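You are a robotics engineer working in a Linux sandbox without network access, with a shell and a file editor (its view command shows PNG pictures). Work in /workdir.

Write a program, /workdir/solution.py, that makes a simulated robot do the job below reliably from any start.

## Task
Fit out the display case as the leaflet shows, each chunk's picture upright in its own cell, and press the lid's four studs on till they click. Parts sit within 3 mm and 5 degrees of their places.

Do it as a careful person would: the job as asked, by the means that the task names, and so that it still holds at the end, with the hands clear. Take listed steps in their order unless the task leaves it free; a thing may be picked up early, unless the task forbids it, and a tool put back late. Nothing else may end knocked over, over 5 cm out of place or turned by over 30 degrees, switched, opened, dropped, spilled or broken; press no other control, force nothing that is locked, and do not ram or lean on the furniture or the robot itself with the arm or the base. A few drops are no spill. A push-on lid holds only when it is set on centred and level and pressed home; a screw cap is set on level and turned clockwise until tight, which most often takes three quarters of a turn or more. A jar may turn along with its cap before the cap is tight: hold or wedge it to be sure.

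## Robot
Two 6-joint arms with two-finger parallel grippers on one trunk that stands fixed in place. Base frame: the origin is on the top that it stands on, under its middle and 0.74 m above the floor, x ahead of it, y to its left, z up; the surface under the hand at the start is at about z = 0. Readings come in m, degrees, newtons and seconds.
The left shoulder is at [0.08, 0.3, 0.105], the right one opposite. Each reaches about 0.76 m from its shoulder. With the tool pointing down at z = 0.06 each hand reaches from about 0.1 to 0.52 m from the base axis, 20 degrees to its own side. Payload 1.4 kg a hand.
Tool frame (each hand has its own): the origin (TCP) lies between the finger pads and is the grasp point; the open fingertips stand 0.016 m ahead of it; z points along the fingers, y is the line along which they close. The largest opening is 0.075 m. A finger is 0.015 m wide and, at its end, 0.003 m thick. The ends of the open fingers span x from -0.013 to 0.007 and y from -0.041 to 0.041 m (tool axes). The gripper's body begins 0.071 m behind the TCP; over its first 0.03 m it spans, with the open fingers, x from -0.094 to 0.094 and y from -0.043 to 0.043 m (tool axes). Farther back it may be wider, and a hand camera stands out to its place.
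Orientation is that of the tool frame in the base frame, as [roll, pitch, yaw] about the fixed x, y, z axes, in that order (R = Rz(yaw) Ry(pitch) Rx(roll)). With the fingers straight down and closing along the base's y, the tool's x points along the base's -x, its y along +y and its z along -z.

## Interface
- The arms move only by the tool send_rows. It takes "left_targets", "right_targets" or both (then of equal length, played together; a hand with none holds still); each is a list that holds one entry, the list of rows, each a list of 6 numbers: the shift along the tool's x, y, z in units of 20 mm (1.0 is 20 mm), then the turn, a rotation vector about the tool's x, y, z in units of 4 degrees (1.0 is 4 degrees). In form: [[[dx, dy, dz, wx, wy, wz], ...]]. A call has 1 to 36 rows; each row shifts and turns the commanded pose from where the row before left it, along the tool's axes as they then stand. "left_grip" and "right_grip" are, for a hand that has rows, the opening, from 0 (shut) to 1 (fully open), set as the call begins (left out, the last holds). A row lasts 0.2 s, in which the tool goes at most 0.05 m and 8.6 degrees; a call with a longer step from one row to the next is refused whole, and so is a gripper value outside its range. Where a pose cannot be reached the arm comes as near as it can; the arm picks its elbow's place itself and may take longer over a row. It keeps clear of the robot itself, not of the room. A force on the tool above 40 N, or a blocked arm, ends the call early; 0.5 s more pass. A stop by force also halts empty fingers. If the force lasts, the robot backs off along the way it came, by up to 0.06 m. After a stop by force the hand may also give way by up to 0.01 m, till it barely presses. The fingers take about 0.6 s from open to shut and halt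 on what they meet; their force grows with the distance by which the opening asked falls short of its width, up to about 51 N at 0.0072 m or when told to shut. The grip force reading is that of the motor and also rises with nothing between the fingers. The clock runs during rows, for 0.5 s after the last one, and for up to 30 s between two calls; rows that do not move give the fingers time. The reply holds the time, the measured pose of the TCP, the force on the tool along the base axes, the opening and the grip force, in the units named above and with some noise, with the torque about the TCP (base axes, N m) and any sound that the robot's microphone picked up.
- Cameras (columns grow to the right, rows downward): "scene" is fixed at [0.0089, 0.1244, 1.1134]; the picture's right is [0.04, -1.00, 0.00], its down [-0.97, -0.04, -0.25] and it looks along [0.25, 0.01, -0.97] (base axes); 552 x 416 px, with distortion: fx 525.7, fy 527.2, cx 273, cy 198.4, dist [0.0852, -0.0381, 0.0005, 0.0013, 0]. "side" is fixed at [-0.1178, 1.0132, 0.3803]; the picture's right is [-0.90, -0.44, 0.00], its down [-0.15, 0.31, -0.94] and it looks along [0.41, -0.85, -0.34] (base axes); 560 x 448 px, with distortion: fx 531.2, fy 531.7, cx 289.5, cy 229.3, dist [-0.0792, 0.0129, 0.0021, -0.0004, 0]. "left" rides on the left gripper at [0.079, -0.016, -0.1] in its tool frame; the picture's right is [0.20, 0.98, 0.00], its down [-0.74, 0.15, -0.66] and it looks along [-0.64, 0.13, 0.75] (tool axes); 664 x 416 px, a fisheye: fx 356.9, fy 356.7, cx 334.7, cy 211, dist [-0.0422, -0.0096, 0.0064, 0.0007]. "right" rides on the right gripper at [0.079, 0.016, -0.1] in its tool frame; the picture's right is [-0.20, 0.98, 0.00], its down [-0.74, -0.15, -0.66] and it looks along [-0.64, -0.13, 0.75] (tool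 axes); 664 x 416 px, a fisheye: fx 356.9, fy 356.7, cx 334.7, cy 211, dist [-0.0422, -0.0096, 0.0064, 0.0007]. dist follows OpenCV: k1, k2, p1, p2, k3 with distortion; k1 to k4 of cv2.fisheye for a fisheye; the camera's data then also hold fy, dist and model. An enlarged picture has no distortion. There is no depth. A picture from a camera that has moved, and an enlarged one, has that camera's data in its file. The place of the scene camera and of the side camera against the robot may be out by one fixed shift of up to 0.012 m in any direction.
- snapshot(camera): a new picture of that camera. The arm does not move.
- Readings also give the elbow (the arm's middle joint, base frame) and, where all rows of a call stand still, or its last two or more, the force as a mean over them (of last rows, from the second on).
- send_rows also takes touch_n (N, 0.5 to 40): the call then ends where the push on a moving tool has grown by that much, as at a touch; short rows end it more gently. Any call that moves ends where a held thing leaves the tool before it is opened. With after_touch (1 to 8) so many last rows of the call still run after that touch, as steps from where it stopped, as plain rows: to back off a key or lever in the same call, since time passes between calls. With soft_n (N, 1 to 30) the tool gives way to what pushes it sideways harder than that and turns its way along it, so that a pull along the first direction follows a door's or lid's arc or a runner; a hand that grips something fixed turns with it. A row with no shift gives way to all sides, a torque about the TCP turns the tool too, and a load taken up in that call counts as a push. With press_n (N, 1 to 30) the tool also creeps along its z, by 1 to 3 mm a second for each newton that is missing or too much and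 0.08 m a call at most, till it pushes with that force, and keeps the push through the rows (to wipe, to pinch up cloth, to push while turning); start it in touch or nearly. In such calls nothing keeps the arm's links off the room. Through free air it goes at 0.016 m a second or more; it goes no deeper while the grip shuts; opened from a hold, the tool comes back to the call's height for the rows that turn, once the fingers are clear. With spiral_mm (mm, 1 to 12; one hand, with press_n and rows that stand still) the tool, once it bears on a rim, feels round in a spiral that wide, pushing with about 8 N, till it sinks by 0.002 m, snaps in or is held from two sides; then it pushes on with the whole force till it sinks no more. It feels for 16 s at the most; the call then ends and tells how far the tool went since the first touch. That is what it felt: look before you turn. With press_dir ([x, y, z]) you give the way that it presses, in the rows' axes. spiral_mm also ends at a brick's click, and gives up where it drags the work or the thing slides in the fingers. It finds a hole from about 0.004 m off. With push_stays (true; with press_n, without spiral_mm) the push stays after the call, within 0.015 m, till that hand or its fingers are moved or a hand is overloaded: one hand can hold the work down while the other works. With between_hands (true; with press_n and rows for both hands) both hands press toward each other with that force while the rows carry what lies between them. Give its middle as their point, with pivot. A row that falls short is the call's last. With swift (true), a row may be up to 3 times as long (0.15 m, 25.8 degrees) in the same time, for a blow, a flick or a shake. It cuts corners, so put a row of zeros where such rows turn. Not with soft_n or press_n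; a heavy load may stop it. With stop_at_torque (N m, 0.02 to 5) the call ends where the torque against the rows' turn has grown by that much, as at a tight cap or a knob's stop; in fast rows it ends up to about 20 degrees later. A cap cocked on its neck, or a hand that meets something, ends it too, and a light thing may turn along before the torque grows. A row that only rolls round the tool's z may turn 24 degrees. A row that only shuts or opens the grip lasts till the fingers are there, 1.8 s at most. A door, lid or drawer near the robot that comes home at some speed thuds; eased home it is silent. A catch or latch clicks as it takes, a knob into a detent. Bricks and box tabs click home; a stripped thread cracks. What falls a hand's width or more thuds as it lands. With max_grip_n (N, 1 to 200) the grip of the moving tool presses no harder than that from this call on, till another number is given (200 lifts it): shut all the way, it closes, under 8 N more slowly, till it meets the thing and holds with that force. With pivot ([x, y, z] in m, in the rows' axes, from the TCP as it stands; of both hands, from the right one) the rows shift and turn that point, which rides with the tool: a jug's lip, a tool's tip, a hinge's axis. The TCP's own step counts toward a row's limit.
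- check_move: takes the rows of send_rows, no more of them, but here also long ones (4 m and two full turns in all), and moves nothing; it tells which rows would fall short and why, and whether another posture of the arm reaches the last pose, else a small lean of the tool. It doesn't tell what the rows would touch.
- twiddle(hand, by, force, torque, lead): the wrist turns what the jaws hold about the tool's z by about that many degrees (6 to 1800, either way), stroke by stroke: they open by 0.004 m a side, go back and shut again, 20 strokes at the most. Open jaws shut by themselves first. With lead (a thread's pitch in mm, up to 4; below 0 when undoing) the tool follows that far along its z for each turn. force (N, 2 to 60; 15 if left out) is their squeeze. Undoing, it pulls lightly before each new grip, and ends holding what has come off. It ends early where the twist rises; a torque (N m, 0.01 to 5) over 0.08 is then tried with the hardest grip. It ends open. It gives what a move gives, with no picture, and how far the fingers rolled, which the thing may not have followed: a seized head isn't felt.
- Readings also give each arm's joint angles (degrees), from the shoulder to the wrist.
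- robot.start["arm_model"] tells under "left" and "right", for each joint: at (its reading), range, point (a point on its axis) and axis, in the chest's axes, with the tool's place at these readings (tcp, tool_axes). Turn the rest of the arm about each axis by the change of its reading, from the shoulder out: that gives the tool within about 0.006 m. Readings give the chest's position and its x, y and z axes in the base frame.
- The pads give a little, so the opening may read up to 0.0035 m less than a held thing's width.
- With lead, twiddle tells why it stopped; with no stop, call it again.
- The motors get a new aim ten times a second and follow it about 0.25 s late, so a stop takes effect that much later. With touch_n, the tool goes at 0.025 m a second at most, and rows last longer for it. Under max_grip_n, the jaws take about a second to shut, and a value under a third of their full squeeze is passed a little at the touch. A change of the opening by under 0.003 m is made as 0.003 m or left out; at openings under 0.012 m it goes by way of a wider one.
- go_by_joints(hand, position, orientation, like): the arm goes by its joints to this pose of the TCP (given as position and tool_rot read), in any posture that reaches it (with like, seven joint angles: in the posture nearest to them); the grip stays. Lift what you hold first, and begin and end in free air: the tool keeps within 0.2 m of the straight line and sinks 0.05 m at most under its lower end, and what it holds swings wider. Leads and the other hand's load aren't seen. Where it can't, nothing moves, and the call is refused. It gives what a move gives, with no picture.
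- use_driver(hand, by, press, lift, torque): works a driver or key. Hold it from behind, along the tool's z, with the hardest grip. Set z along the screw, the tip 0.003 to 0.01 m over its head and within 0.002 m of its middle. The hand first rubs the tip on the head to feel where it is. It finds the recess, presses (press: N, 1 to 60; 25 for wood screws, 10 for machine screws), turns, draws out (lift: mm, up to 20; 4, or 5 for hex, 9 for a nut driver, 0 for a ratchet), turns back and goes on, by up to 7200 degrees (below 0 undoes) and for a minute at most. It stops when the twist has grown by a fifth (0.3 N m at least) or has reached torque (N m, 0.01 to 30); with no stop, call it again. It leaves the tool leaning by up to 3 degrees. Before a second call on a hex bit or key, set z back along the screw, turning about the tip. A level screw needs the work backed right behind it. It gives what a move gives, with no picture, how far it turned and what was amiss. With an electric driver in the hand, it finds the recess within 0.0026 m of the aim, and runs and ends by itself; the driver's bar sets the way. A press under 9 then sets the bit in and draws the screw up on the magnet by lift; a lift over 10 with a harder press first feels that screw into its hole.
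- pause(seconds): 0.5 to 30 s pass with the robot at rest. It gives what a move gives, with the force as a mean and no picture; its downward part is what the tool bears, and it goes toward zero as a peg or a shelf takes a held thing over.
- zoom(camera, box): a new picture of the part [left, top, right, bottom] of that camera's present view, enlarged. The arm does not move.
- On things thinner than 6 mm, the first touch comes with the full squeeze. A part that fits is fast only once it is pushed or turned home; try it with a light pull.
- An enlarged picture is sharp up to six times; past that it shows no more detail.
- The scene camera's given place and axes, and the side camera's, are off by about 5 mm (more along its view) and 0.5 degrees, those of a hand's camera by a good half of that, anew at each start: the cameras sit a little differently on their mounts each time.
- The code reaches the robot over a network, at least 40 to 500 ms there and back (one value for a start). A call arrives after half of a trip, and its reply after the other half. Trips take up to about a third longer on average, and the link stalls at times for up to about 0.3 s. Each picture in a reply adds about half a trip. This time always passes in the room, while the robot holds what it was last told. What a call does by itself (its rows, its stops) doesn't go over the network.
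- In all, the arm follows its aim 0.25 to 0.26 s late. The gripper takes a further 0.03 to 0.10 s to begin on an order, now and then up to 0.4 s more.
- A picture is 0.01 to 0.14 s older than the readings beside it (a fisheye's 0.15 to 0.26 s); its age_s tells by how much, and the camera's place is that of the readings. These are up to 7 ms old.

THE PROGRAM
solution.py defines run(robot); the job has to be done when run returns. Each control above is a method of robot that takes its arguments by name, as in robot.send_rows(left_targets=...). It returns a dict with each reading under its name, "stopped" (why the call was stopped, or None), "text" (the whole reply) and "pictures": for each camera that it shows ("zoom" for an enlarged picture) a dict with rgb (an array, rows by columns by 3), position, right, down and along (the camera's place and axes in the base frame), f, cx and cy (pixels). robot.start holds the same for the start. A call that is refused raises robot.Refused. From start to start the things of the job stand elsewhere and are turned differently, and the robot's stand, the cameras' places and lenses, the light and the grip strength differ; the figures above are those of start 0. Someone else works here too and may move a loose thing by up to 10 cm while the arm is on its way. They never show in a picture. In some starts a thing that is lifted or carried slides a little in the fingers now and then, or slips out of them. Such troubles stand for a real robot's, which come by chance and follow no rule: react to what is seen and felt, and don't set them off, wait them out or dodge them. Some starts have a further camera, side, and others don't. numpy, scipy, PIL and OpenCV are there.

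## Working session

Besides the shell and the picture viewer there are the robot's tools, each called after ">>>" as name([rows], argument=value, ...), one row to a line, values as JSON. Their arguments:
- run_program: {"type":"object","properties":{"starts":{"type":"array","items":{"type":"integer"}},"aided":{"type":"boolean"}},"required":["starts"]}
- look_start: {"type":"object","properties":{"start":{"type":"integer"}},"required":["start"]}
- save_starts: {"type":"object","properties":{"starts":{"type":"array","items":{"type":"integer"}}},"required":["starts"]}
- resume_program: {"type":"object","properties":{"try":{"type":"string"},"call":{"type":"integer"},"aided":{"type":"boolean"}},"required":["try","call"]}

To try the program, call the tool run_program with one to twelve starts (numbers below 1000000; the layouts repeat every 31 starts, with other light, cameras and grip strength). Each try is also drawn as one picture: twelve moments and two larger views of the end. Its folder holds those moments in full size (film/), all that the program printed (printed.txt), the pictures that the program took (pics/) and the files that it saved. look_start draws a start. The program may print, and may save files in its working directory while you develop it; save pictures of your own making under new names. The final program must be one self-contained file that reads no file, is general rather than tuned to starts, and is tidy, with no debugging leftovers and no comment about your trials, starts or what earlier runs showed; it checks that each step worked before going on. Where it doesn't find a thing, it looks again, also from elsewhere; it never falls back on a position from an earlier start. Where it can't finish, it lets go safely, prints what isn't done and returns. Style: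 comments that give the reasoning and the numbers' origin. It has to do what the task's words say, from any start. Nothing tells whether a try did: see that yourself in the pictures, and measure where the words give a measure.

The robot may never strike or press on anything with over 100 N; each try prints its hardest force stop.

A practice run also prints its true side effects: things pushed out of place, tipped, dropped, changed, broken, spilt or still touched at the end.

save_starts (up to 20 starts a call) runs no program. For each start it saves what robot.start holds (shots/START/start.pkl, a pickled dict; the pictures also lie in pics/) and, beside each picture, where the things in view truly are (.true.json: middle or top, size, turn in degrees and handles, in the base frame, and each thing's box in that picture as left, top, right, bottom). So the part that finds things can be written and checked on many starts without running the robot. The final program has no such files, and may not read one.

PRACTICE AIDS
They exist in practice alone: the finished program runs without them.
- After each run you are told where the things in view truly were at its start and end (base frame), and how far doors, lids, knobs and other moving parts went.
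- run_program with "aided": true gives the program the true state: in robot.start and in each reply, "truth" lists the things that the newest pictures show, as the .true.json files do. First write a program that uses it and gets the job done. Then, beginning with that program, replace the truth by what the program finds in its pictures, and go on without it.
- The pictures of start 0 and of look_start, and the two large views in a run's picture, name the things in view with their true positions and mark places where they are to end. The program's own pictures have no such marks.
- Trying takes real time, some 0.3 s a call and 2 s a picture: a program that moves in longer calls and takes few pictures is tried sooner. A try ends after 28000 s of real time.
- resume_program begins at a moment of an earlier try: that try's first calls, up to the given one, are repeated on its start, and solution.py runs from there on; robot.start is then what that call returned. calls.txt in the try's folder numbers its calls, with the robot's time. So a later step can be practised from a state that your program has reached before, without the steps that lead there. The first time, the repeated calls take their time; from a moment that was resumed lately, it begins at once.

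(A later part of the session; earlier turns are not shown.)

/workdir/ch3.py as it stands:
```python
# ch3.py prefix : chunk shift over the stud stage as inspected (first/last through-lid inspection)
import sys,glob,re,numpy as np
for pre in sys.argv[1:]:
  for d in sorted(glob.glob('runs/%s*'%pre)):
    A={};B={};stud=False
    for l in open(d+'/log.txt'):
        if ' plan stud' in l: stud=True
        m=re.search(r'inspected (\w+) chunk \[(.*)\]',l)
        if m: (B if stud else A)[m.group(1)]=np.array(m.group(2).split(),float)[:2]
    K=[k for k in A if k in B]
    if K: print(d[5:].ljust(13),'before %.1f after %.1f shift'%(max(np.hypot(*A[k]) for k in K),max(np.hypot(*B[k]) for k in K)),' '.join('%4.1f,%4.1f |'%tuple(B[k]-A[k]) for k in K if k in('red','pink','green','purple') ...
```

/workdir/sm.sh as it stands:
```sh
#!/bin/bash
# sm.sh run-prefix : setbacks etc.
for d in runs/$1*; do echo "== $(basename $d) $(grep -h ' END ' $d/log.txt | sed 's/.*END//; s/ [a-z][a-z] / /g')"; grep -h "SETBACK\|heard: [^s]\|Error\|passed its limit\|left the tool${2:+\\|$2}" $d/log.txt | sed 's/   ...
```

>>> run_program(starts=[147,148,149,150,151,152,153,154,155,156,157,158], aided=true)

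```text
start 147: the program ran to its end; ended at 1184 s after 567 calls; force stops 0; side effects: none; picture: runs/065_start147/film.png
truly, at the start (base frame, m): display case middle [0.351, 0.188, 0.024], turned -90.0 degrees; long divider middle [0.312, 0.588, 0.019], turned -61.0 degrees; short divider middle [0.228, 0.541, 0.019], turned -61.0 degrees; short divider middle [0.256, 0.556, 0.019], turned -61.0 degrees; short divider middle [0.284, 0.572, 0.019], turned -61.0 degrees; red painted chunk middle [0.243, -0.008, 0.01], turned 18.0 degrees; yellow painted chunk middle [0.23, 0.2, 0.01], turned 135.0 degrees; blue painted chunk middle [0.241, -0.124, 0.01], turned 138.0 degrees; pink painted chunk middle [0.097, -0.01, 0.01], turned 104.0 degrees; green painted chunk middle [0.32, -0.322, 0.01], turned -32.0 degrees; black painted chunk middle [0.264, -0.289, 0.01], turned 91.0 degrees; orange painted chunk middle [0.305, -0.047, 0.01], turned -95.0 degrees; purple painted chunk middle [0.478, 0.165, 0.01], turned -127.0 degrees; clear lid middle [0.536, -0.155, 0.012], turned -68.0 degrees; press stud middle [0.158, 0.344, 0.008], turned -76.0 degrees; press stud middle [0.435, 0.372, 0.008], turned 71.0 degrees
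truly, at the end (base frame, m): display case middle [0.35, 0.188, 0.024], turned -90.0 degrees; long divider middle [0.35, 0.188, 0.022], turned -90.0 degrees; short divider middle [0.35, 0.12, 0.022], turned -180.0 degrees; short divider middle [0.35, 0.256, 0.022], turned -180.0 degrees; short divider middle [0.35, 0.188, 0.022], turned -180.0 degrees; red painted chunk middle [0.381, 0.29, 0.018], turned -90.0 degrees; yellow painted chunk middle [0.381, 0.221, 0.018], turned -90.0 degrees; blue painted chunk middle [0.381, 0.154, 0.018], turned -90.0 degrees; pink painted chunk middle [0.382, 0.087, 0.018], turned -89.0 degrees; green painted chunk middle [0.318, 0.289, 0.018], turned -90.0 degrees; black painted chunk middle [0.319, 0.221, 0.018], turned -90.0 degrees; orange painted chunk middle [0.319, 0.154, 0.018], turned -90.0 degrees; purple painted chunk middle [0.319, 0.086, 0.018], turned -90.0 degrees; clear lid middle [0.35, 0.189, 0.048], turned 90.0 degrees; press stud middle [0.286, 0.048, 0.048], turned -166.0 degrees; press stud middle [0.285, 0.326, 0.048], turned -80.0 degrees
The display case is fitted out and its studs have clicked.

start 148: the program ran to its end; ended at 1133 s after 609 calls; force stops 0; side effects: none; picture: runs/065_start148/film.png
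truly, at the start (base frame, m): display case middle [0.333, -0.023, 0.024], turned 99.0 degrees; long divider middle [0.371, 0.352, 0.019], turned -88.0 degrees; short divider middle [0.275, 0.349, 0.019], turned -88.0 degrees; short divider middle [0.307, 0.35, 0.019], turned -88.0 degrees; short divider middle [0.339, 0.351, 0.019], turned -88.0 degrees; red painted chunk middle [0.49, -0.141, 0.01], turned 46.0 degrees; yellow painted chunk middle [0.376, -0.223, 0.01], turned 151.0 degrees; blue painted chunk middle [0.318, -0.421, 0.01], turned -19.0 degrees; pink painted chunk middle [0.176, -0.061, 0.01], turned 156.0 degrees; green painted chunk middle [0.17, -0.219, 0.01], turned 119.0 degrees; black painted chunk middle [0.261, -0.528, 0.01], turned 112.0 degrees; orange painted chunk middle [0.391, -0.565, 0.01], turned -131.0 degrees; purple painted chunk middle [0.211, -0.384, 0.01], turned -154.0 degrees; clear lid middle [0.509, -0.366, 0.012], turned 84.0 degrees; press stud middle [0.084, 0.091, 0.008], turned 161.0 degrees; press stud middle [0.255, 0.228, 0.008], turned -10.0 degrees
truly, at the end (base frame, m): display case middle [0.334, -0.023, 0.024], turned 99.0 degrees; long divider middle [0.333, -0.023, 0.022], turned -81.0 degrees; short divider middle [0.323, 0.044, 0.022], turned 9.0 degrees; short divider middle [0.344, -0.09, 0.022], turned 9.0 degrees; short divider middle [0.333, -0.023, 0.022], turned 9.0 degrees; red painted chunk middle [0.317, -0.128, 0.018], turned 99.0 degrees; yellow painted chunk middle [0.308, -0.061, 0.018], turned 99.0 degrees; blue painted chunk middle [0.297, 0.005, 0.018], turned 99.0 degrees; pink painted chunk middle [0.286, 0.072, 0.018], turned 99.0 degrees; green painted chunk middle [0.378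, -0.119, 0.018], turned 98.0 degrees; black painted chunk middle [0.369, -0.051, 0.018], turned 98.0 degrees; orange painted chunk middle [0.358, 0.015, 0.018], turned 98.0 degrees; purple painted chunk middle [0.347, 0.082, 0.018], turned 99.0 degrees; clear lid middle [0.334, -0.024, 0.048], turned -81.0 degrees; press stud middle [0.419, -0.15, 0.048], turned -56.0 degrees; press stud middle [0.248, 0.104, 0.048], turned 89.0 degrees
The display case is fitted out and its studs have clicked.

start 149: the program ran to its end; ended at 1158 s after 583 calls; force stops 0; side effects: none; picture: runs/065_start149/film.png
truly, at the start (base frame, m): display case middle [0.359, 0.214, 0.024], turned -95.0 degrees; long divider middle [0.262, 0.529, 0.019], turned -106.0 degrees; short divider middle [0.169, 0.555, 0.019], turned -106.0 degrees; short divider middle [0.2, 0.547, 0.019], turned -106.0 degrees; short divider middle [0.231, 0.538, 0.019], turned -106.0 degrees; red painted chunk middle [0.141, -0.176, 0.01], turned 51.0 degrees; yellow painted chunk middle [0.206, 0.145, 0.01], turned 113.0 degrees; blue painted chunk middle [0.211, -0.2, 0.01], turned -79.0 degrees; pink painted chunk middle [0.093, 0.005, 0.01], turned 0.0 degrees; green painted chunk middle [0.259, -0.033, 0.01], turned 44.0 degrees; black painted chunk middle [0.315, -0.107, 0.01], turned 78.0 degrees; orange painted chunk middle [0.184, -0.276, 0.01], turned -27.0 degrees; purple painted chunk middle [0.229, -0.094, 0.01], turned -145.0 degrees; clear lid middle [0.468, -0.124, 0.012], turned -81.0 degrees; press stud middle [0.634, 0.599, 0.008], turned -45.0 degrees; press stud middle [0.501, 0.328, 0.008], turned -156.0 degrees
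truly, at the end (base frame, m): display case middle [0.359, 0.214, 0.024], turned -95.0 degrees; long divider middle [0.359, 0.214, 0.022], turned -95.0 degrees; short divider middle [0.352, 0.147, 0.022], turned 175.0 degrees; short divider middle [0.365, 0.282, 0.022], turned 175.0 degrees; short divider middle [0.359, 0.214, 0.022], turned 175.0 degrees; red painted chunk middle [0.399, 0.312, 0.018], turned -96.0 degrees; yellow painted chunk middle [0.393, 0.246, 0.018], turned -95.0 degrees; blue painted chunk middle [0.387, 0.178, 0.018], turned -95.0 degrees; pink painted chunk middle [0.38, 0.11, 0.018], turned -95.0 degrees; green painted chunk middle [0.337, 0.319, 0.018], turned -95.0 degrees; black painted chunk middle [0.331, 0.25, 0.018], turned -95.0 degrees; orange painted chunk middle [0.325, 0.184, 0.018], turned -95.0 degrees; purple painted chunk middle [0.318, 0.116, 0.018], turned -95.0 degrees; clear lid middle [0.358, 0.215, 0.048], turned 85.0 degrees; press stud middle [0.281, 0.082, 0.048], turned -140.0 degrees; press stud middle [0.411, 0.07, 0.048], turned 168.0 degrees
The display case is fitted out and its studs have clicked.

start 150: the program ran to its end; ended at 1237 s after 666 calls; force stops 0; side effects: none; picture: runs/065_start150/film.png
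truly, at the start (base frame, m): display case middle [0.301, 0.147, 0.024], turned -1.0 degrees; long divider middle [0.384, 0.382, 0.019], turned -113.0 degrees; short divider middle [0.295, 0.419, 0.019], turned -113.0 degrees; short divider middle [0.325, 0.407, 0.019], turned -113.0 degrees; short divider middle [0.354, 0.395, 0.019], turned -113.0 degrees; red painted chunk middle [0.307, -0.077, 0.01], turned -103.0 degrees; yellow painted chunk middle [0.221, -0.145, 0.01], turned -152.0 degrees; blue painted chunk middle [0.347, -0.229, 0.01], turned -176.0 degrees; pink painted chunk middle [0.299, 0.001, 0.01], turned -156.0 degrees; green painted chunk middle [0.171, -0.251, 0.01], turned 22.0 degrees; black painted chunk middle [0.29, -0.259, 0.01], turned 164.0 degrees; orange painted chunk middle [0.236, -0.036, 0.01], turned 98.0 degrees; purple painted chunk middle [0.152, -0.048, 0.01], turned 132.0 degrees; clear lid middle [0.546, -0.068, 0.012], turned 11.0 degrees; press stud middle [0.264, 0.561, 0.008], turned -77.0 degrees; press stud middle [0.28, 0.297, 0.008], turned 129.0 degrees
truly, at the end (base frame, m): display case middle [0.301, 0.147, 0.024], turned -1.0 degrees; long divider middle [0.301, 0.148, 0.022], turned 179.0 degrees; short divider middle [0.369, 0.146, 0.022], turned 89.0 degrees; short divider middle [0.233, 0.149, 0.022], turned 89.0 degrees; short divider middle [0.301, 0.148, 0.022], turned 89.0 degrees; red painted chunk middle [0.2, 0.181, 0.018], turned -2.0 degrees; yellow painted chunk middle [0.268, 0.18, 0.018], turned -1.0 degrees; blue painted chunk middle [0.335, 0.178, 0.018], turned -1.0 degrees; pink painted chunk middle [0.403, 0.177, 0.018], turned -1.0 degrees; green painted chunk middle [0.199,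 0.119, 0.018], turned -2.0 degrees; black painted chunk middle [0.268, 0.116, 0.018], turned -1.0 degrees; orange painted chunk middle [0.334, 0.116, 0.018], turned -2.0 degrees; purple painted chunk middle [0.403, 0.114, 0.018], turned -2.0 degrees; clear lid middle [0.302, 0.148, 0.048], turned -1.0 degrees; press stud middle [0.439, 0.079, 0.048], turned -124.0 degrees; press stud middle [0.161, 0.086, 0.048], turned 127.0 degrees
The display case is fitted out and its studs have clicked.

start 151: the program ran to its end; ended at 1037 s after 539 calls; force stops 0; side effects: none; picture: runs/065_start151/film.png
truly, at the start (base frame, m): display case middle [0.306, 0.116, 0.024], turned 9.0 degrees; long divider middle [0.319, 0.394, 0.019], turned -73.0 degrees; short divider middle [0.227, 0.366, 0.019], turned -73.0 degrees; short divider middle [0.257, 0.375, 0.019], turned -73.0 degrees; short divider middle [0.288, 0.385, 0.019], turned -73.0 degrees; red painted chunk middle [0.252, -0.109, 0.01], turned 163.0 degrees; yellow painted chunk middle [0.398, -0.308, 0.01], turned -171.0 degrees; blue painted chunk middle [0.207, -0.034, 0.01], turned -84.0 degrees; pink painted chunk middle [0.438, -0.084, 0.01], turned -162.0 degrees; green painted chunk middle [0.084, -0.121, 0.01], turned -147.0 degrees; black painted chunk middle [0.156, -0.269, 0.01], turned 151.0 degrees; orange painted chunk middle [0.194, -0.205, 0.01], turned -105.0 degrees; purple painted chunk middle [0.346, -0.138, 0.01], turned 123.0 degrees; clear lid middle [0.56, -0.318, 0.012], turned -72.0 degrees; press stud middle [0.464, 0.607, 0.008], turned -94.0 degrees; press stud middle [0.389, 0.431, 0.008], turned 51.0 degrees
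truly, at the end (base frame, m): display case middle [0.306, 0.116, 0.024], turned 9.0 degrees; long divider middle [0.306, 0.116, 0.022], turned 9.0 degrees; short divider middle [0.373, 0.127, 0.022], turned -81.0 degrees; short divider middle [0.238, 0.105, 0.022], turned -81.0 degrees; short divider middle [0.306, 0.116, 0.022], turned -81.0 degrees; red painted chunk middle [0.2, 0.129, 0.018], turned 9.0 degrees; yellow painted chunk middle [0.266, 0.14, 0.018], turned 10.0 degrees; blue painted chunk middle [0.333, 0.152, 0.018], turned 9.0 degrees; pink painted chunk middle [0.401, 0.163, 0.018], turned 9.0 degrees; green painted chunk middle [0.212, 0.069, 0.018], turned 9.0 degrees; black painted chunk middle [0.277, 0.08, 0.018], turned 10.0 degrees; orange painted chunk middle [0.344, 0.09, 0.018], turned 10.0 degrees; purple painted chunk middle [0.411, 0.102, 0.018], turned 9.0 degrees; clear lid middle [0.305, 0.115, 0.048], turned 9.0 degrees; press stud middle [0.453, 0.074, 0.048], turned -86.0 degrees; press stud middle [0.179, 0.029, 0.048], turned 59.0 degrees
The display case is fitted out and its studs have clicked.

start 152: the program ran to its end; ended at 1159 s after 586 calls; force stops 0; side effects: none; picture: runs/065_start152/film.png
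truly, at the start (base frame, m): display case middle [0.338, 0.2, 0.024], turned -90.0 degrees; long divider middle [0.318, 0.584, 0.019], turned -67.0 degrees; short divider middle [0.23, 0.546, 0.019], turned -67.0 degrees; short divider middle [0.26, 0.559, 0.019], turned -67.0 degrees; short divider middle [0.289, 0.572, 0.019], turned -67.0 degrees; red painted chunk middle [0.132, 0.081, 0.01], turned -36.0 degrees; yellow painted chunk middle [0.268, -0.153, 0.01], turned -120.0 degrees; blue painted chunk middle [0.338, 0.0, 0.01], turned 75.0 degrees; pink painted chunk middle [0.227, 0.299, 0.01], turned 21.0 degrees; green painted chunk middle [0.436, -0.175, 0.01], turned -94.0 degrees; black painted chunk middle [0.101, -0.179, 0.01], turned 73.0 degrees; orange painted chunk middle [0.299, -0.085, 0.01], turned 79.0 degrees; purple painted chunk middle [0.484, 0.103, 0.01], turned 40.0 degrees; clear lid middle [0.576, -0.123, 0.012], turned -92.0 degrees; press stud middle [0.444, 0.364, 0.008], turned 68.0 degrees; press stud middle [0.287, 0.412, 0.008], turned 53.0 degrees
truly, at the end (base frame, m): display case middle [0.337, 0.2, 0.024], turned -90.0 degrees; long divider middle [0.337, 0.2, 0.022], turned -90.0 degrees; short divider middle [0.338, 0.132, 0.022], turned -180.0 degrees; short divider middle [0.337, 0.268, 0.022], turned -180.0 degrees; short divider middle [0.337, 0.2, 0.022], turned -180.0 degrees; red painted chunk middle [0.368, 0.302, 0.018], turned -90.0 degrees; yellow painted chunk middle [0.367, 0.235, 0.018], turned -90.0 degrees; blue painted chunk middle [0.368, 0.166, 0.018], turned -89.0 degrees; pink painted chunk middle [0.369, 0.099, 0.018], turned -90.0 degrees; green painted chunk middle [0.306, 0.302, 0.018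], turned -90.0 degrees; black painted chunk middle [0.307, 0.234, 0.018], turned -89.0 degrees; orange painted chunk middle [0.307, 0.166, 0.018], turned -90.0 degrees; purple painted chunk middle [0.307, 0.098, 0.018], turned -90.0 degrees; clear lid middle [0.337, 0.2, 0.048], turned 90.0 degrees; press stud middle [0.403, 0.062, 0.048], turned 40.0 degrees; press stud middle [0.273, 0.061, 0.048], turned -21.0 degrees
The display case is fitted out and its studs have clicked.

start 153: the program ran to its end; ended at 1107 s after 603 calls; force stops 0; side effects: none; picture: runs/065_start153/film.png
truly, at the start (base frame, m): display case middle [0.351, 0.208, 0.024], turned -87.0 degrees; long divider middle [0.425, 0.555, 0.019], turned -95.0 degrees; short divider middle [0.329, 0.564, 0.019], turned -95.0 degrees; short divider middle [0.361, 0.561, 0.019], turned -95.0 degrees; short divider middle [0.393, 0.558, 0.019], turned -95.0 degrees; red painted chunk middle [0.451, -0.232, 0.01], turned 151.0 degrees; yellow painted chunk middle [0.215, 0.075, 0.01], turned -155.0 degrees; blue painted chunk middle [0.167, -0.106, 0.01], turned -9.0 degrees; pink painted chunk middle [0.475, 0.151, 0.01], turned 6.0 degrees; green painted chunk middle [0.148, -0.176, 0.01], turned -111.0 degrees; black painted chunk middle [0.205, -0.291, 0.01], turned -19.0 degrees; orange painted chunk middle [0.298, -0.275, 0.01], turned 60.0 degrees; purple painted chunk middle [0.328, -0.077, 0.01], turned -139.0 degrees; clear lid middle [0.556, -0.083, 0.012], turned -10.0 degrees; press stud middle [0.365, 0.444, 0.008], turned 167.0 degrees; press stud middle [0.245, 0.332, 0.008], turned -23.0 degrees
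truly, at the end (base frame, m): display case middle [0.351, 0.208, 0.024], turned -87.0 degrees; long divider middle [0.352, 0.208, 0.022], turned 93.0 degrees; short divider middle [0.354, 0.14, 0.022], turned -177.0 degrees; short divider middle [0.348, 0.276, 0.022], turned -177.0 degrees; short divider middle [0.351, 0.208, 0.022], turned -177.0 degrees; red painted chunk middle [0.376, 0.312, 0.018], turned -87.0 degrees; yellow painted chunk middle [0.38, 0.243, 0.018], turned -87.0 degrees; blue painted chunk middle [0.383, 0.176, 0.018], turned -88.0 degrees; pink painted chunk middle [0.387, 0.107, 0.018], turned -88.0 degrees; green painted chunk middle [0.317, 0.308, 0.018], turned -87.0 degrees; black painted chunk middle [0.319, 0.241, 0.018], turned -87.0 degrees; orange painted chunk middle [0.32, 0.173, 0.018], turned -87.0 degrees; purple painted chunk middle [0.325, 0.105, 0.018], turned -87.0 degrees; clear lid middle [0.351, 0.208, 0.048], turned -88.0 degrees; press stud middle [0.423, 0.072, 0.048], turned -100.0 degrees; press stud middle [0.28, 0.344, 0.048], turned -22.0 degrees
The display case is fitted out and its studs have clicked.

start 154: the program ran to its end; ended at 1022 s after 555 calls; force stops 0; side effects: none; picture: runs/065_start154/film.png
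truly, at the start (base frame, m): display case middle [0.345, 0.159, 0.024], turned -87.0 degrees; long divider middle [0.359, 0.463, 0.019], turned -68.0 degrees; short divider middle [0.27, 0.428, 0.019], turned -68.0 degrees; short divider middle [0.3, 0.44, 0.019], turned -68.0 degrees; short divider middle [0.329, 0.452, 0.019], turned -68.0 degrees; red painted chunk middle [0.176, -0.067, 0.01], turned 76.0 degrees; yellow painted chunk middle [0.221, 0.178, 0.01], turned -109.0 degrees; blue painted chunk middle [0.215, -0.23, 0.01], turned -12.0 degrees; pink painted chunk middle [0.228, 0.0, 0.01], turned 59.0 degrees; green painted chunk middle [0.121, 0.155, 0.01], turned 139.0 degrees; black painted chunk middle [0.169, -0.18, 0.01], turned 0.0 degrees; orange painted chunk middle [0.204, 0.081, 0.01], turned 10.0 degrees; purple painted chunk middle [0.299, -0.038, 0.01], turned 113.0 degrees; clear lid middle [0.522, -0.188, 0.012], turned 135.0 degrees; press stud middle [0.452, 0.33, 0.008], turned 176.0 degrees; press stud middle [0.498, 0.28, 0.008], turned 119.0 degrees
truly, at the end (base frame, m): display case middle [0.345, 0.159, 0.024], turned -87.0 degrees; long divider middle [0.345, 0.159, 0.022], turned -87.0 degrees; short divider middle [0.349, 0.091, 0.022], turned 3.0 degrees; short divider middle [0.341, 0.227, 0.022], turned 3.0 degrees; short divider middle [0.345, 0.158, 0.022], turned 3.0 degrees; red painted chunk middle [0.369, 0.262, 0.018], turned -87.0 degrees; yellow painted chunk middle [0.374, 0.194, 0.018], turned -87.0 degrees; blue painted chunk middle [0.377, 0.126, 0.018], turned -87.0 degrees; pink painted chunk middle [0.381, 0.059, 0.018], turned -86.0 degrees; green painted chunk middle [0.308, 0.258, 0.018],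 turned -87.0 degrees; black painted chunk middle [0.311, 0.19, 0.018], turned -86.0 degrees; orange painted chunk middle [0.316, 0.123, 0.018], turned -87.0 degrees; purple painted chunk middle [0.319, 0.055, 0.018], turned -86.0 degrees; clear lid middle [0.344, 0.159, 0.048], turned 93.0 degrees; press stud middle [0.272, 0.294, 0.048], turned 165.0 degrees; press stud middle [0.418, 0.024, 0.048], turned 161.0 degrees
The display case is fitted out and its studs have clicked.

start 155: the program ran to its end; ended at 1125 s after 576 calls; force stops 0; side effects: none; picture: runs/065_start155/film.png
truly, at the start (base frame, m): display case middle [0.363, 0.103, 0.024], turned -176.0 degrees; long divider middle [0.249, 0.432, 0.019], turned -110.0 degrees; short divider middle [0.159, 0.465, 0.019], turned -110.0 degrees; short divider middle [0.189, 0.454, 0.019], turned -110.0 degrees; short divider middle [0.219, 0.443, 0.019], turned -110.0 degrees; red painted chunk middle [0.191, 0.226, 0.01], turned -88.0 degrees; yellow painted chunk middle [0.093, 0.0, 0.01], turned 175.0 degrees; blue painted chunk middle [0.348, -0.129, 0.01], turned 149.0 degrees; pink painted chunk middle [0.434, 0.325, 0.01], turned 30.0 degrees; green painted chunk middle [0.15, -0.174, 0.01], turned 97.0 degrees; black painted chunk middle [0.329, -0.037, 0.01], turned 19.0 degrees; orange painted chunk middle [0.321, -0.21, 0.01], turned -28.0 degrees; purple painted chunk middle [0.228, -0.159, 0.01], turned 4.0 degrees; clear lid middle [0.559, -0.132, 0.012], turned -2.0 degrees; press stud middle [0.098, 0.561, 0.008], turned 155.0 degrees; press stud middle [0.407, 0.451, 0.008], turned -112.0 degrees
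truly, at the end (base frame, m): display case middle [0.364, 0.104, 0.024], turned -176.0 degrees; long divider middle [0.364, 0.104, 0.022], turned -176.0 degrees; short divider middle [0.296, 0.099, 0.022], turned 93.0 degrees; short divider middle [0.432, 0.108, 0.022], turned 94.0 degrees; short divider middle [0.364, 0.104, 0.022], turned 94.0 degrees; red painted chunk middle [0.467, 0.079, 0.018], turned -177.0 degrees; yellow painted chunk middle [0.399, 0.075, 0.018], turned -176.0 degrees; blue painted chunk middle [0.331, 0.07, 0.018], turned -177.0 degrees; pink painted chunk middle [0.264, 0.067, 0.018], turned -176.0 degrees; green painted chunk middle [0.464, 0.141, 0.018], turned -177.0 degrees; black painted chunk middle [0.395, 0.137, 0.018], turned -177.0 degrees; orange painted chunk middle [0.327, 0.134, 0.018], turned -177.0 degrees; purple painted chunk middle [0.261, 0.128, 0.018], turned -176.0 degrees; clear lid middle [0.364, 0.104, 0.048], turned 4.0 degrees; press stud middle [0.221, 0.16, 0.048], turned 24.0 degrees; press stud middle [0.23, 0.03, 0.048], turned -154.0 degrees
The display case is fitted out and its studs have clicked.

start 156: the program ran to its end; ended at 1368 s after 611 calls; force stops 0; side effects: none; picture: runs/065_start156/film.png
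truly, at the start (base frame, m): display case middle [0.324, 0.163, 0.024], turned 95.0 degrees; long divider middle [0.276, 0.564, 0.019], turned -72.0 degrees; short divider middle [0.185, 0.535, 0.019], turned -72.0 degrees; short divider middle [0.215, 0.545, 0.019], turned -72.0 degrees; short divider middle [0.246, 0.555, 0.019], turned -72.0 degrees; red painted chunk middle [0.346, -0.095, 0.01], turned 104.0 degrees; yellow painted chunk middle [0.403, -0.307, 0.01], turned 31.0 degrees; blue painted chunk middle [0.127, -0.156, 0.01], turned -120.0 degrees; pink painted chunk middle [0.147, 0.204, 0.01], turned 130.0 degrees; green painted chunk middle [0.461, 0.051, 0.01], turned -102.0 degrees; black painted chunk middle [0.097, 0.061, 0.01], turned -80.0 degrees; orange painted chunk middle [0.376, -0.229, 0.01], turned 106.0 degrees; purple painted chunk middle [0.182, 0.075, 0.01], turned -81.0 degrees; clear lid middle [0.557, -0.104, 0.012], turned -175.0 degrees; press stud middle [0.46, 0.257, 0.008], turned 160.0 degrees; press stud middle [0.172, 0.362, 0.008], turned 110.0 degrees
truly, at the end (base frame, m): display case middle [0.323, 0.162, 0.024], turned 95.0 degrees; long divider middle [0.323, 0.163, 0.022], turned 95.0 degrees; short divider middle [0.317, 0.23, 0.022], turned -175.0 degrees; short divider middle [0.329, 0.095, 0.022], turned -175.0 degrees; short divider middle [0.323, 0.162, 0.022], turned -175.0 degrees; red painted chunk middle [0.303, 0.058, 0.018], turned 95.0 degrees; yellow painted chunk middle [0.295, 0.125, 0.018], turned 96.0 degrees; blue painted chunk middle [0.289, 0.194, 0.018], turned 95.0 degrees; pink painted chunk middle [0.283, 0.261, 0.018], turned 96.0 degrees; green painted chunk middle [0.364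, 0.064, 0.018], turned 95.0 degrees; black painted chunk middle [0.356, 0.131, 0.018], turned 95.0 degrees; orange painted chunk middle [0.35, 0.199, 0.018], turned 95.0 degrees; purple painted chunk middle [0.343, 0.267, 0.018], turned 95.0 degrees; clear lid middle [0.324, 0.163, 0.048], turned -85.0 degrees; press stud middle [0.245, 0.295, 0.048], turned 73.0 degrees; press stud middle [0.375, 0.307, 0.048], turned 69.0 degrees
The display case is fitted out and its studs have clicked.

start 157: the program ran to its end; ended at 695 s after 286 calls; force stops 0; side effects: none; picture: runs/065_start157/film.png
truly, at the start (base frame, m): display case middle [0.325, -0.19, 0.024], turned 101.0 degrees; long divider middle [0.336, 0.135, 0.019], turned -72.0 degrees; short divider middle [0.245, 0.105, 0.019], turned -72.0 degrees; short divider middle [0.275, 0.115, 0.019], turned -72.0 degrees; short divider middle [0.306, 0.125, 0.019], turned -72.0 degrees; red painted chunk middle [0.277, -0.436, 0.01], turned -55.0 degrees; yellow painted chunk middle [0.095, -0.608, 0.01], turned -172.0 degrees; blue painted chunk middle [0.333, -0.546, 0.01], turned -15.0 degrees; pink painted chunk middle [0.177, -0.464, 0.01], turned 157.0 degrees; green painted chunk middle [0.125, -0.353, 0.01], turned 84.0 degrees; black painted chunk middle [0.468, -0.327, 0.01], turned 15.0 degrees; orange painted chunk middle [0.521, -0.574, 0.01], turned -161.0 degrees; purple painted chunk middle [0.436, -0.656, 0.01], turned 129.0 degrees; clear lid middle [0.529, -0.454, 0.012], turned -177.0 degrees; press stud middle [0.218, 0.009, 0.008], turned 19.0 degrees; press stud middle [0.141, -0.047, 0.008], turned -63.0 degrees
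truly, at the end (base frame, m): display case middle [0.254, -0.296, 0.032], turned -8.0 degrees; long divider middle [0.254, -0.296, 0.031], turned 172.0 degrees; short divider middle [0.321, -0.306, 0.031], turned 82.0 degrees; short divider middle [0.186, -0.286, 0.031], turned 82.0 degrees; short divider middle [0.254, -0.296, 0.031], turned 82.0 degrees; red painted chunk middle [0.277, -0.436, 0.01], turned -55.0 degrees; yellow painted chunk middle [0.095, -0.608, 0.01], turned -172.0 degrees; blue painted chunk middle [0.333, -0.546, 0.01], turned -15.0 degrees; pink painted chunk middle [0.177, -0.464, 0.01], turned 157.0 degrees; green painted chunk middle [0.122, -0.366, 0.01], turned 94.0 degrees; black painted chunk middle [0.468, -0.327, 0.01], turned 15.0 degrees; orange painted chunk middle [0.521, -0.574, 0.01], turned -161.0 degrees; purple painted chunk middle [0.436, -0.656, 0.01], turned 129.0 degrees; clear lid middle [0.529, -0.454, 0.012], turned -177.0 degrees; press stud middle [0.218, 0.009, 0.008], turned 19.0 degrees; press stud middle [0.141, -0.047, 0.008], turned -63.0 degrees
Giving up: no hand can reach the short divider 3.
Not fitted: short divider 3, red chunk, yellow chunk, blue chunk, pink chunk, green chunk, black chunk, orange chunk, purple chunk, lid, stud 1, stud 2, stud 3, stud 4

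start 158: the program ran to its end; ended at 1096 s after 623 calls; force stops 0; side effects: none; picture: runs/065_start158/film.png
truly, at the start (base frame, m): display case middle [0.329, 0.183, 0.024], turned 47.0 degrees; long divider middle [0.358, 0.52, 0.019], turned -90.0 degrees; short divider middle [0.262, 0.52, 0.019], turned -90.0 degrees; short divider middle [0.294, 0.52, 0.019], turned -90.0 degrees; short divider middle [0.326, 0.52, 0.019], turned -90.0 degrees; red painted chunk middle [0.217, -0.201, 0.01], turned 177.0 degrees; yellow painted chunk middle [0.333, -0.162, 0.01], turned -55.0 degrees; blue painted chunk middle [0.266, -0.124, 0.01], turned 14.0 degrees; pink painted chunk middle [0.345, -0.345, 0.01], turned -103.0 degrees; green painted chunk middle [0.212, -0.269, 0.01], turned 17.0 degrees; black painted chunk middle [0.321, -0.025, 0.01], turned 51.0 degrees; orange painted chunk middle [0.173, -0.093, 0.01], turned 142.0 degrees; purple painted chunk middle [0.254, -0.03, 0.01], turned -106.0 degrees; clear lid middle [0.528, -0.166, 0.012], turned -126.0 degrees; press stud middle [0.45, 0.398, 0.008], turned 136.0 degrees; press stud middle [0.324, 0.685, 0.008], turned -68.0 degrees
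truly, at the end (base frame, m): display case middle [0.328, 0.183, 0.024], turned 47.0 degrees; long divider middle [0.328, 0.183, 0.022], turned 47.0 degrees; short divider middle [0.374, 0.233, 0.022], turned 137.0 degrees; short divider middle [0.282, 0.133, 0.022], turned 137.0 degrees; short divider middle [0.328, 0.183, 0.022], turned 138.0 degrees; red painted chunk middle [0.237, 0.129, 0.018], turned 47.0 degrees; yellow painted chunk middle [0.283, 0.178, 0.018], turned 48.0 degrees; blue painted chunk middle [0.329, 0.229, 0.018], turned 48.0 degrees; pink painted chunk middle [0.374, 0.278, 0.018], turned 48.0 degrees; green painted chunk middle [0.282, 0.088, 0.018], turned 47.0 degrees; black painted chunk middle [0.328, 0.138, 0.018], turned 49.0 degrees; orange painted chunk middle [0.373, 0.187, 0.018], turned 47.0 degrees; purple painted chunk middle [0.42, 0.237, 0.018], turned 47.0 degrees; clear lid middle [0.328, 0.183, 0.048], turned -132.0 degrees; press stud middle [0.186, 0.125, 0.048], turned -177.0 degrees; press stud middle [0.375, 0.329, 0.048], turned 174.0 degrees
The display case is fitted out and its studs have clicked.
```

```bash
cd /workdir && export OMP_NUM_THREADS=1 PYTHONPATH=.:$PYTHONPATH; ./sm.sh 065; python ch3.py 065; python pa.py 065
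```

```text
== 065_start147  0.0/0 1.0/0 0.0/0 1.4/1 1.4/0 1.0/0 0.0/0 0.0/0
 635 228 SETBACK#1 the pink chunk does not sit in its place @ place check_seated
 891 359 SETBACK#2 the purple chunk was not where it had been @ place fetch take_up take sight_part sight
== 065_start148  2.4/0 0.8/0 1.3/0 1.7/0 2.6/-1 1.2/-1 1.4/-1 1.8/0
 418 145 SETBACK#1 the yellow chunk was not where it had been @ place fetch take_up take sight_part sight expect
 649 282 SETBACK#2 the black chunk does not sit in its place @ place check_seated
== 065_start149  0.9/-1 0.8/0 0.6/0 1.0/0 0.7/0 0.6/0 1.2/0 1.5/0
== 065_start150  1.3/-1 1.5/0 0.8/0 0.9/0 1.3/-1 1.6/0 0.7/-1 0.6/-1
 515 194 SETBACK#1 the yellow chunk does not sit in its place @ place check_seated
 651 280 SETBACK#2 the right arm was held up @ place fetch take_up take move follow
 765 339 SETBACK#5 the black chunk was not where it had been @ place fetch take_up take sight_part sight
== 065_start151  1.7/0 2.0/1 1.7/0 1.0/0 1.9/0 0.3/1 0.8/1 0.9/0
== 065_start152  0.0/0 1.4/0 0.0/1 1.4/0 0.0/0 1.0/1 1.0/0 1.0/0
 643 261 SETBACK#1 the green chunk does not sit in its place @ place check_seated
== 065_start153  0.8/0 0.6/0 0.8/-1 0.8/-1 2.3/0 1.0/0 1.9/0 0.6/0
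== 065_start154  1.7/0 0.6/0 1.0/0 0.4/1 1.4/0 1.8/1 0.5/0 0.6/1
 871 405 l  the held thing left the tool
 871 405 SETBACK#1 the left arm was held up @ place fetch take_up take withdraw move follow
== 065_start155  1.5/-1 1.2/0 1.4/-1 1.1/0 1.1/-1 0.8/-1 1.7/-1 0.9/0
 696 280 SETBACK#1 the green chunk does not sit in its place @ place check_seated
== 065_start156  2.0/0 0.4/1 0.8/0 0.2/1 1.5/0 0.9/0 1.0/0 2.1/0
== 065_start157  220.3/-47 370.8/-164 279.0/-7 259.4/165 59.8/102 252.0/23 339.6/-153 326.4/137
 403 131 SETBACK#1 the case was not where it had been @ place slot_in line_up see_both sight
 481 141 r  the held thing left the tool
 570 182 SETBACK#2 the case was not where it had been @ place bring see_both sight
 592 195 SETBACK#3 the short divider 3 was not where it had been @ place fetch take_up drag_clear sight_part sight expect
 598 198 SETBACK#4 the short divider 3 was not where it had been @ place fetch take_up take sight_part expect
 607 203 SETBACK#5 the short divider 3 was not where it had been @ place fetch take_up take sight_part sight expect
 614 207 SETBACK#6 no hand can reach the short divider 3 @ place fetch take_up drag_clear
 628 217 SETBACK#7 the short divider 3 was not where it had been @ place fetch take_up take sight_part sight expect
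 643 223 SETBACK#9 no hand can reach the short divider 3 @ place fetch take_up drag_clear
 684 246 SETBACK#11 the fingers missed the short divider 3 @ place fetch take_up take
 710 260 SETBACK#12 no hand can reach the short divider 3 @ place fetch take_up drag_clear
 727 266 SETBACK#14 the short divider 3 was not where it had been @ place fetch take_up take sight_part sight expect
== 065_start158  1.4/0 1.5/1 0.5/1 1.2/1 1.2/0 1.1/2 0.9/0 0.6/0
 467 160 SETBACK#1 the red chunk did not come down on its place @ place set_in
 502 177 SETBACK#2 the red chunk does not sit in its place @ place check_seated
065_start147  before 1.1 after 1.3 shift -0.4, 0.0 |  0.5, 0.1 | -0.4,-0.1 |  0.3,-0.2 | max 0.5
065_start148  before 0.9 after 2.0 shift -0.1, 1.6 | -0.9, 1.6 | -0.3, 1.7 | -0.1, 0.3 | max 1.8
065_start149  before 1.1 after 0.9 shift -0.1, 0.1 |  0.1,-0.1 |  0.3, 0.1 |  0.1,-0.2 | max 1.3
065_start150  before 2.0 after 2.3 shift -0.1, 0.2 |  0.1,-0.2 | -0.2,-0.0 |  0.3,-0.1 | max 0.4
065_start151  before 1.5 after 1.5 shift -0.1, 0.2 | -0.0, 0.1 |  0.1,-0.0 | -0.0, 0.2 | max 0.6
065_start152  before 0.8 after 0.8 shift -0.2, 0.0 |  0.1, 0.2 | -0.0, 0.0 |  0.0, 0.1 | max 0.3
065_start153  before 1.6 after 1.7 shift -0.0, 0.0 |  0.1, 0.1 | -0.1,-0.0 |  0.1,-0.1 | max 0.2
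065_start154  before 1.2 after 1.1 shift -0.1, 0.1 |  0.2, 0.3 | -0.3,-0.2 |  0.2, 0.1 | max 0.4
065_start155  before 1.3 after 1.6 shift  0.3,-0.1 |  0.4, 0.1 | -0.1, 0.4 | -0.1, 0.7 | max 0.7
065_start156  before 1.4 after 1.7 shift -0.7, 0.1 |  0.5, 0.3 | -0.8,-0.2 |  0.4,-0.3 | max 0.8
065_start158  before 1.7 after 1.8 shift  0.3,-0.4 |  0.1, 0.6 |  0.3,-0.4 |  0.1,-0.1 | max 0.6
lineup         94 mean [-0.    0.06] r pct 50/75/90/97/100 [0.52 0.61 0.81 0.89 1.14]
down           94 mean [0.02 0.01] r pct 50/75/90/97/100 [0.52 0.67 0.89 1.06 1.33]
down-lu        94 mean [ 0.02 -0.05] r pct 50/75/90/97/100 [0.47 0.76 0.93 1.24 1.45]
left           94 mean [0.02 0.01] r pct 50/75/90/97/100 [0.71 0.97 1.3  1.95 2.41]
left-down      94 mean [0. 0.] r pct 50/75/90/97/100 [0.3  0.54 0.86 1.31 2.17]
true           94 mean [ 0.1  -0.01] r pct 50/75/90/97/100 [0.92 1.52 1.93 2.17 2.91]
true-left      94 mean [ 0.07 -0.02] r pct 50/75/90/97/100 [0.62 0.98 1.25 1.5  1.84]
true-down      94 mean [ 0.08 -0.02] r pct 50/75/90/97/100 [0.75 1.16 1.43 2.04 2.67]
jump           94 mean [-0.04  0.07] r pct 50/75/90/97/100 [0.36 0.63 0.95 1.22 1.53]
ins0           88 mean [-0.   -0.08] r pct 50/75/90/97/100 [0.68 0.89 1.26 1.43 1.67]
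ins0-left      88 mean [-0.01 -0.06] r pct 50/75/90/97/100 [0.31 0.45 0.65 0.79 1.04]
ins1-ins0      88 mean [0.04 0.01] r pct 50/75/90/97/100 [0.28 0.37 0.48 0.79 1.08]
ins2-ins1      88 mean [0.01 0.14] r pct 50/75/90/97/100 [0.25 0.43 0.68 1.51 1.79]
ins2           88 mean [0.04 0.07] r pct 50/75/90/97/100 [0.73 0.97 1.4  1.76 2.32]
downs [ 0 44 23 19  4  3  1]
black true-left [0.26 0.21] ins0-left [0.12 0.  ] true [0.48 0.38]
blue true-left [ 0.04 -0.11] ins0-left [-0.01 -0.14] true [ 0.   -0.12]
green true-left [ 0.18 -0.03] ins0-left [0.04 0.05] true [ 0.3  -0.14]
orange true-left [0.13 0.01] ins0-left [ 0.02 -0.04] true [-0.09 -0.05]
pink true-left [-0.27 -0.05] ins0-left [-0.14 -0.09] true [-0.07 -0.13]
purple true-left [-0.17 -0.03] ins0-left [-0.16 -0.03] true [-0.01  0.12]
red true-left [ 0.2  -0.12] ins0-left [ 0.08 -0.13] true [ 0.09 -0.13]
yellow true-left [ 0.19 -0.05] ins0-left [-0.06 -0.11] true [ 0.02 -0.  ]
```

```bash
cd /workdir && awk '/plan short divider 3/{f=1} f' runs/065_start157/log.txt | grep -v 'fit#' | sed 's/  */ /g' | cut -c1-170 | head -90
```

```text
 336 108 plan short divider 3 at [0.25 0.11 0. ] taking 0.30 direct 0.41 right tilt 10 None
 338 109 send r 18 {'right_grip': 0.27} [264.5 61.4 106.1] F [-0.63, -0.78, -0.1] gap 0.02 
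 340 111 send r 7 {} [263.6 68.9 57.4] F [0.95, 1.66, 0.29] gap 0.02 
 342 113 send r 6 {} [263.7 70.9 37.5] F [0.11, -0.21, 0.58] gap 0.02 
 343 114 send r 4 {} [261.8 71. 35.1] F [-0.01, -0.45, 0.19] gap 0.02 
 343 114 at grasp [ 1.74 -0.83 1.03 -0.15 0.09 -0.02]
 344 115 send r 5 {'right_grip': 0.0} [261.7 70.6 34.8] F [-0.01, 0.11, 2.0] gap 0.0052 
 347 116 send r 9 {} [265.3 63.2 104.8] F [-0.33, -0.58, -0.81] gap 0.005 
 350 117 send r 17 {} [ 283.3 -138.5 103.4] F [0.45, 0.36, -0.31] gap 0.005 
 351 118 in hand short divider 3 [ -22.1 -0. 33.15 -179.08 0.13 16.89]
 355 119 send r 16 {} [ 291. -136.9 67.6] F [0.6, 0.8, 0.2] gap 0.005 
 356 120 in hand short divider 3 [ -21.77 0.09 33.14 -178.87 0.22 17.8 ]
 356 120 line up [-0.5 0.21 33.53 0.17 -0.66 -0.01] 0.8314346245217735
 364 121 send r 36 {} [ 287.9 -137.7 58.4] F [-0.7, -0.7, -1.1] gap 0.005 
 372 122 send r 28 {} [ 290.1 -137.4 55.3] F [-1.3, 0.3, 0.2] gap 0.005 
 372 122 shallow [-0.32 0.11 22.26 0.18 0.91 -0.33]
 378 123 send r 21 {'press_n': 4} [ 289.9 -137.4 42.1] F [-0.09, 0.39, 3.87] gap 0.005 
 379 124 in hand short divider 3 [ -21.5 0.2 33.2 -178.74 0.3 18.73]
 379 124 after wiggle [ 0.21 0.09 8.95 0.03 -0.03 0.06]
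 383 125 send r 10 {} [ 287.8 -139. 81.6] F [1.09, 1.42, -5.19] gap 0.0052 
 388 126 send r 15 {'press_n': 6} [ 288.2 -140.7 59.2] F [0.13, 0.38, -4.61] gap 0.0052 
 390 127 send r 12 {'touch_n': 0.5} [ 287.7 -140.3 58. ] F [-1.7, -0.6, -4.7] gap 0.005 stopped in row 3 (right hand): the force on the tool changed by as much as was ask
 390 127 level [ 3.46 -3.79 -3.67 -0.93 -1.03 -0.19]
 391 128 send r 4 {} [ 286.4 -138.6 63. ] F [-0.92, -0.51, -6.05] gap 0.0052 
 396 129 send r 14 {} [ 289.6 -135.2 64.3] F [-1.0, 0.0, -5.9] gap 0.0052 
 403 131 SETBACK#1 the case was not where it had been @ install place slot_in line_up see_both sight
 407 132 send r 7 {} [ 287.7 -134.7 107.4] F [0.24, -0.31, -6.33] gap 0.0052 
 409 133 send r 4 {} [ 281.8 -133.1 104.2] F [0.12, -0.41, -6.02] gap 0.0052 
 430 136 send r 21 {} [ 309.5 -247.8 170.4] F [2.5, -0.43, -6.8] gap 0.0056 the right upper arm leant on something, up to 7 N
 451 138 send l 20 {'left_grip': 1.0} [282.3 46. 177.4] F [-1.71, 0.75, -0.9] gap 0.075 
 470 140 send l 20 {} [306.5 334.7 170.6] F [0.36, -0.72, 1.09] gap 0.075 
 481 141 send r 32 {} [ 267.1 -345.1 145.3] F [-1.8, -0.3, -0.7] gap 0.0 stopped in row 18 (right hand): the held thing left the tool; the commanded pose is now the measu
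 484 142 send r 13 {} [ 342.4 -420.5 136.1] F [-1.3, 0.65, -0.95] gap 0.0 
 485 143 surprise 9.518878355236383
 485 143 surprise 9.06303985392409
 485 143 surprise 7.897154950406983
 485 143 surprise 6.726496677347382
 489 144 send l 23 {'left_grip': 1.0} [442.5 145.5 139.5] F [-1.82, 1.33, -1.06] gap 0.075 
 494 146 send l 23 {} [309.7 339.5 169.5] F [0.32, -0.25, 0.66] gap 0.075 
 496 147 send r 9 {} [ 279.4 -431.1 187.4] F [1.11, -0.38, 0.36] gap 0.0 
 497 148 surprise 7.082953053345062
 497 148 surprise 6.396970621172061
 497 148 surprise 5.05975149800076
 497 148 surprise 4.079775267079713
 502 149 send r 31 {} [ 452.6 -193.9 166.2] F [-2.65, 0.11, -1.17] gap 0.0 
 507 151 send r 12 {} [158.3 -75.9 170.8] F [0.64, 0.58, 0.54] gap 0.0 
 509 152 surprise 4.905428414480287
 509 152 surprise 3.7694163291451313
 513 153 send r 17 {} [ 216.8 -443. 129.5] F [0.21, 0.04, 0.56] gap 0.0 
 520 155 send r 36 {} [ 458.2 -355.6 133.6] F [-2.4, 0.2, -0.8] gap 0.0 
 521 156 send r 1 {} [ 458.1 -355.6 133.6] F [-2.37, -0.01, -0.93] gap 0.0 
 521 157 surprise 5.024482630843386
 521 157 surprise 4.776479452466339
 521 157 surprise 4.079832387816635
 526 158 send l 20 {'left_grip': 1.0} [202.1 87.9 173.7] F [-1.27, 0.75, -1.06] gap 0.075 
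 531 160 send l 20 {} [308. 337.2 169.5] F [0.52, 0.29, 1.01] gap 0.075 
 533 161 send r 16 {} [ 37.6 -553.6 183.5] F [0.4, -1.07, 0.57] gap 0.0 
 539 163 send r 26 {} [ 460.2 -366.8 171. ] F [-0.26, -0.01, -0.38] gap 0.0 
 544 165 send r 36 {} [ 424.8 -297.5 145.2] F [1.9, 0.6, 0.5] gap 0.0 right hand out of reach, approached as far as the arm can: row 10 (row 10: joint 4 at its end (1 is 
 545 166 send r 3 {} [ 423.7 -298.8 144.1] F [1.8, -1.6, 0.9] gap 0.0 right hand out of reach, approached as far as the arm can: row 1 (row 1: joint 4 at its end (1 is at
 548 167 send r 28 {} [ 434.7 -178.4 136.1] F [-0.4, -0.01, -0.6] gap 0.0 
 554 169 send r 26 {} [156.6 5.4 175.7] F [1.83, 1.03, 0.84] gap 0.0 
 561 171 send l 21 {'left_grip': 1.0} [461.1 165.4 182.1] F [-2.62, 0.13, -1.38] gap 0.075 
 570 182 SETBACK#2 the case was not where it had been @ install place bring see_both sight
 574 183 send l 21 {} [305.7 336.3 170.1] F [-0.01, -0.39, 1.03] gap 0.075 
 576 184 send r 19 {} [ 270.3 -410.4 158.5] F [-0.43, -0.38, 1.05] gap 0.0 
 584 192 send l 15 {'left_grip': 1.0} [144.4 -5.9 135.4] F [-0.79, 1.17, -0.88] gap 0.075 
 587 193 FOUND short divider 3 ['flat'] [340.75 153.94 6.67] z [-0.69 -0.24 -0.69] x [ 0.38 -0.92 -0.05] TRUE [([0.323, -0.299, 0.031], 84.0, 7)]
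 589 194 send l 18 {'left_grip': 0.59} [285.3 163.5 95. ] F [0.13, -1.65, 0.09] gap 0.044 
 592 195 FOUND short divider 3 ['flat'] [245.54 109.7 15.69] z [-0.94 -0.35 -0.06] x [ 0.35 -0.91 -0.22] TRUE [([0.188, -0.284, 0.031], 83.0, 7)]
 592 195 SETBACK#3 the short divider 3 was not where it had been @ install place fetch take_up drag_clear sight_part sight expect
 592 195 plan short divider 3 at [0.26 0.11 0.02] taking 0.20 direct 4.02 right tilt 13 None
 594 196 send l 19 {} [291.5 401.2 177.3] F [-0.11, -0.14, 0.62] gap 0.044 
 597 197 send r 24 {'right_grip': 0.59} [242.7 111.7 103.9] F [-1.0, -3.0, -0.9] gap 0.0442 
 598 198 surprise 4.461998504569189
 598 198 surprise 4.309029866136703
 598 198 surprise 3.8602647080095345
 598 198 FOUND short divider 3 ['flat'] [247.5 108.88 9.45] z [ 0.93 0.36 -0.01] x [-0.35 0.92 0.15] TRUE [([0.188, -0.284, 0.031], 83.0, 7)]
 598 198 SETBACK#4 the short divider 3 was not where it had been @ install place fetch take_up take sight_part expect
 598 198 plan short divider 3 at [0.23 0.1 0.01] taking 0.67 direct 4.46 left tilt 2 None
 601 199 send r 22 {} [ 296.1 -356.5 152.5] F [0.05, 0.46, 0.15] gap 0.0442 
 603 200 send l 19 {'left_grip': 0.59} [236.2 150.4 108.7] F [-1.27, 0.94, -0.52] gap 0.044 
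 605 202 send l 8 {} [230.5 149.3 48.7] F [-0.14, 0.22, 0.88] gap 0.044 
 607 203 FOUND short divider 3 ['upright'] [ 110.25 -335.45 21.33] z [ 0. -0.03 1. ] x [-0.03 -1. -0.03] TRUE [([0.188, -0.284, 0.031], 83.0, 7)]
 607 203 SETBACK#5 the short divider 3 was not where it had been @ install place fetch take_up take sight_part sight expect
 608 204 send l 8 {} [232.9 148.3 106.5] F [-0.13, 0.39, -0.79] gap 0.044 
 610 205 send l 18 {} [307.6 338.9 176.4] F [0.26, -0.66, 0.99] gap 0.044 
 612 206 send r 17 {'right_grip': 1.0} [ 191.5 -475.9 131.1] F [-0.97, 0.87, -0.79] gap 0.075 
 614 207 SETBACK#6 no hand can reach the short divider 3 @ install place fetch take_up drag_clear
 617 208 send r 30 {} [-106.1 -474. 150.5] F [0.45, -0.44, 1.27] gap 0.075 
```

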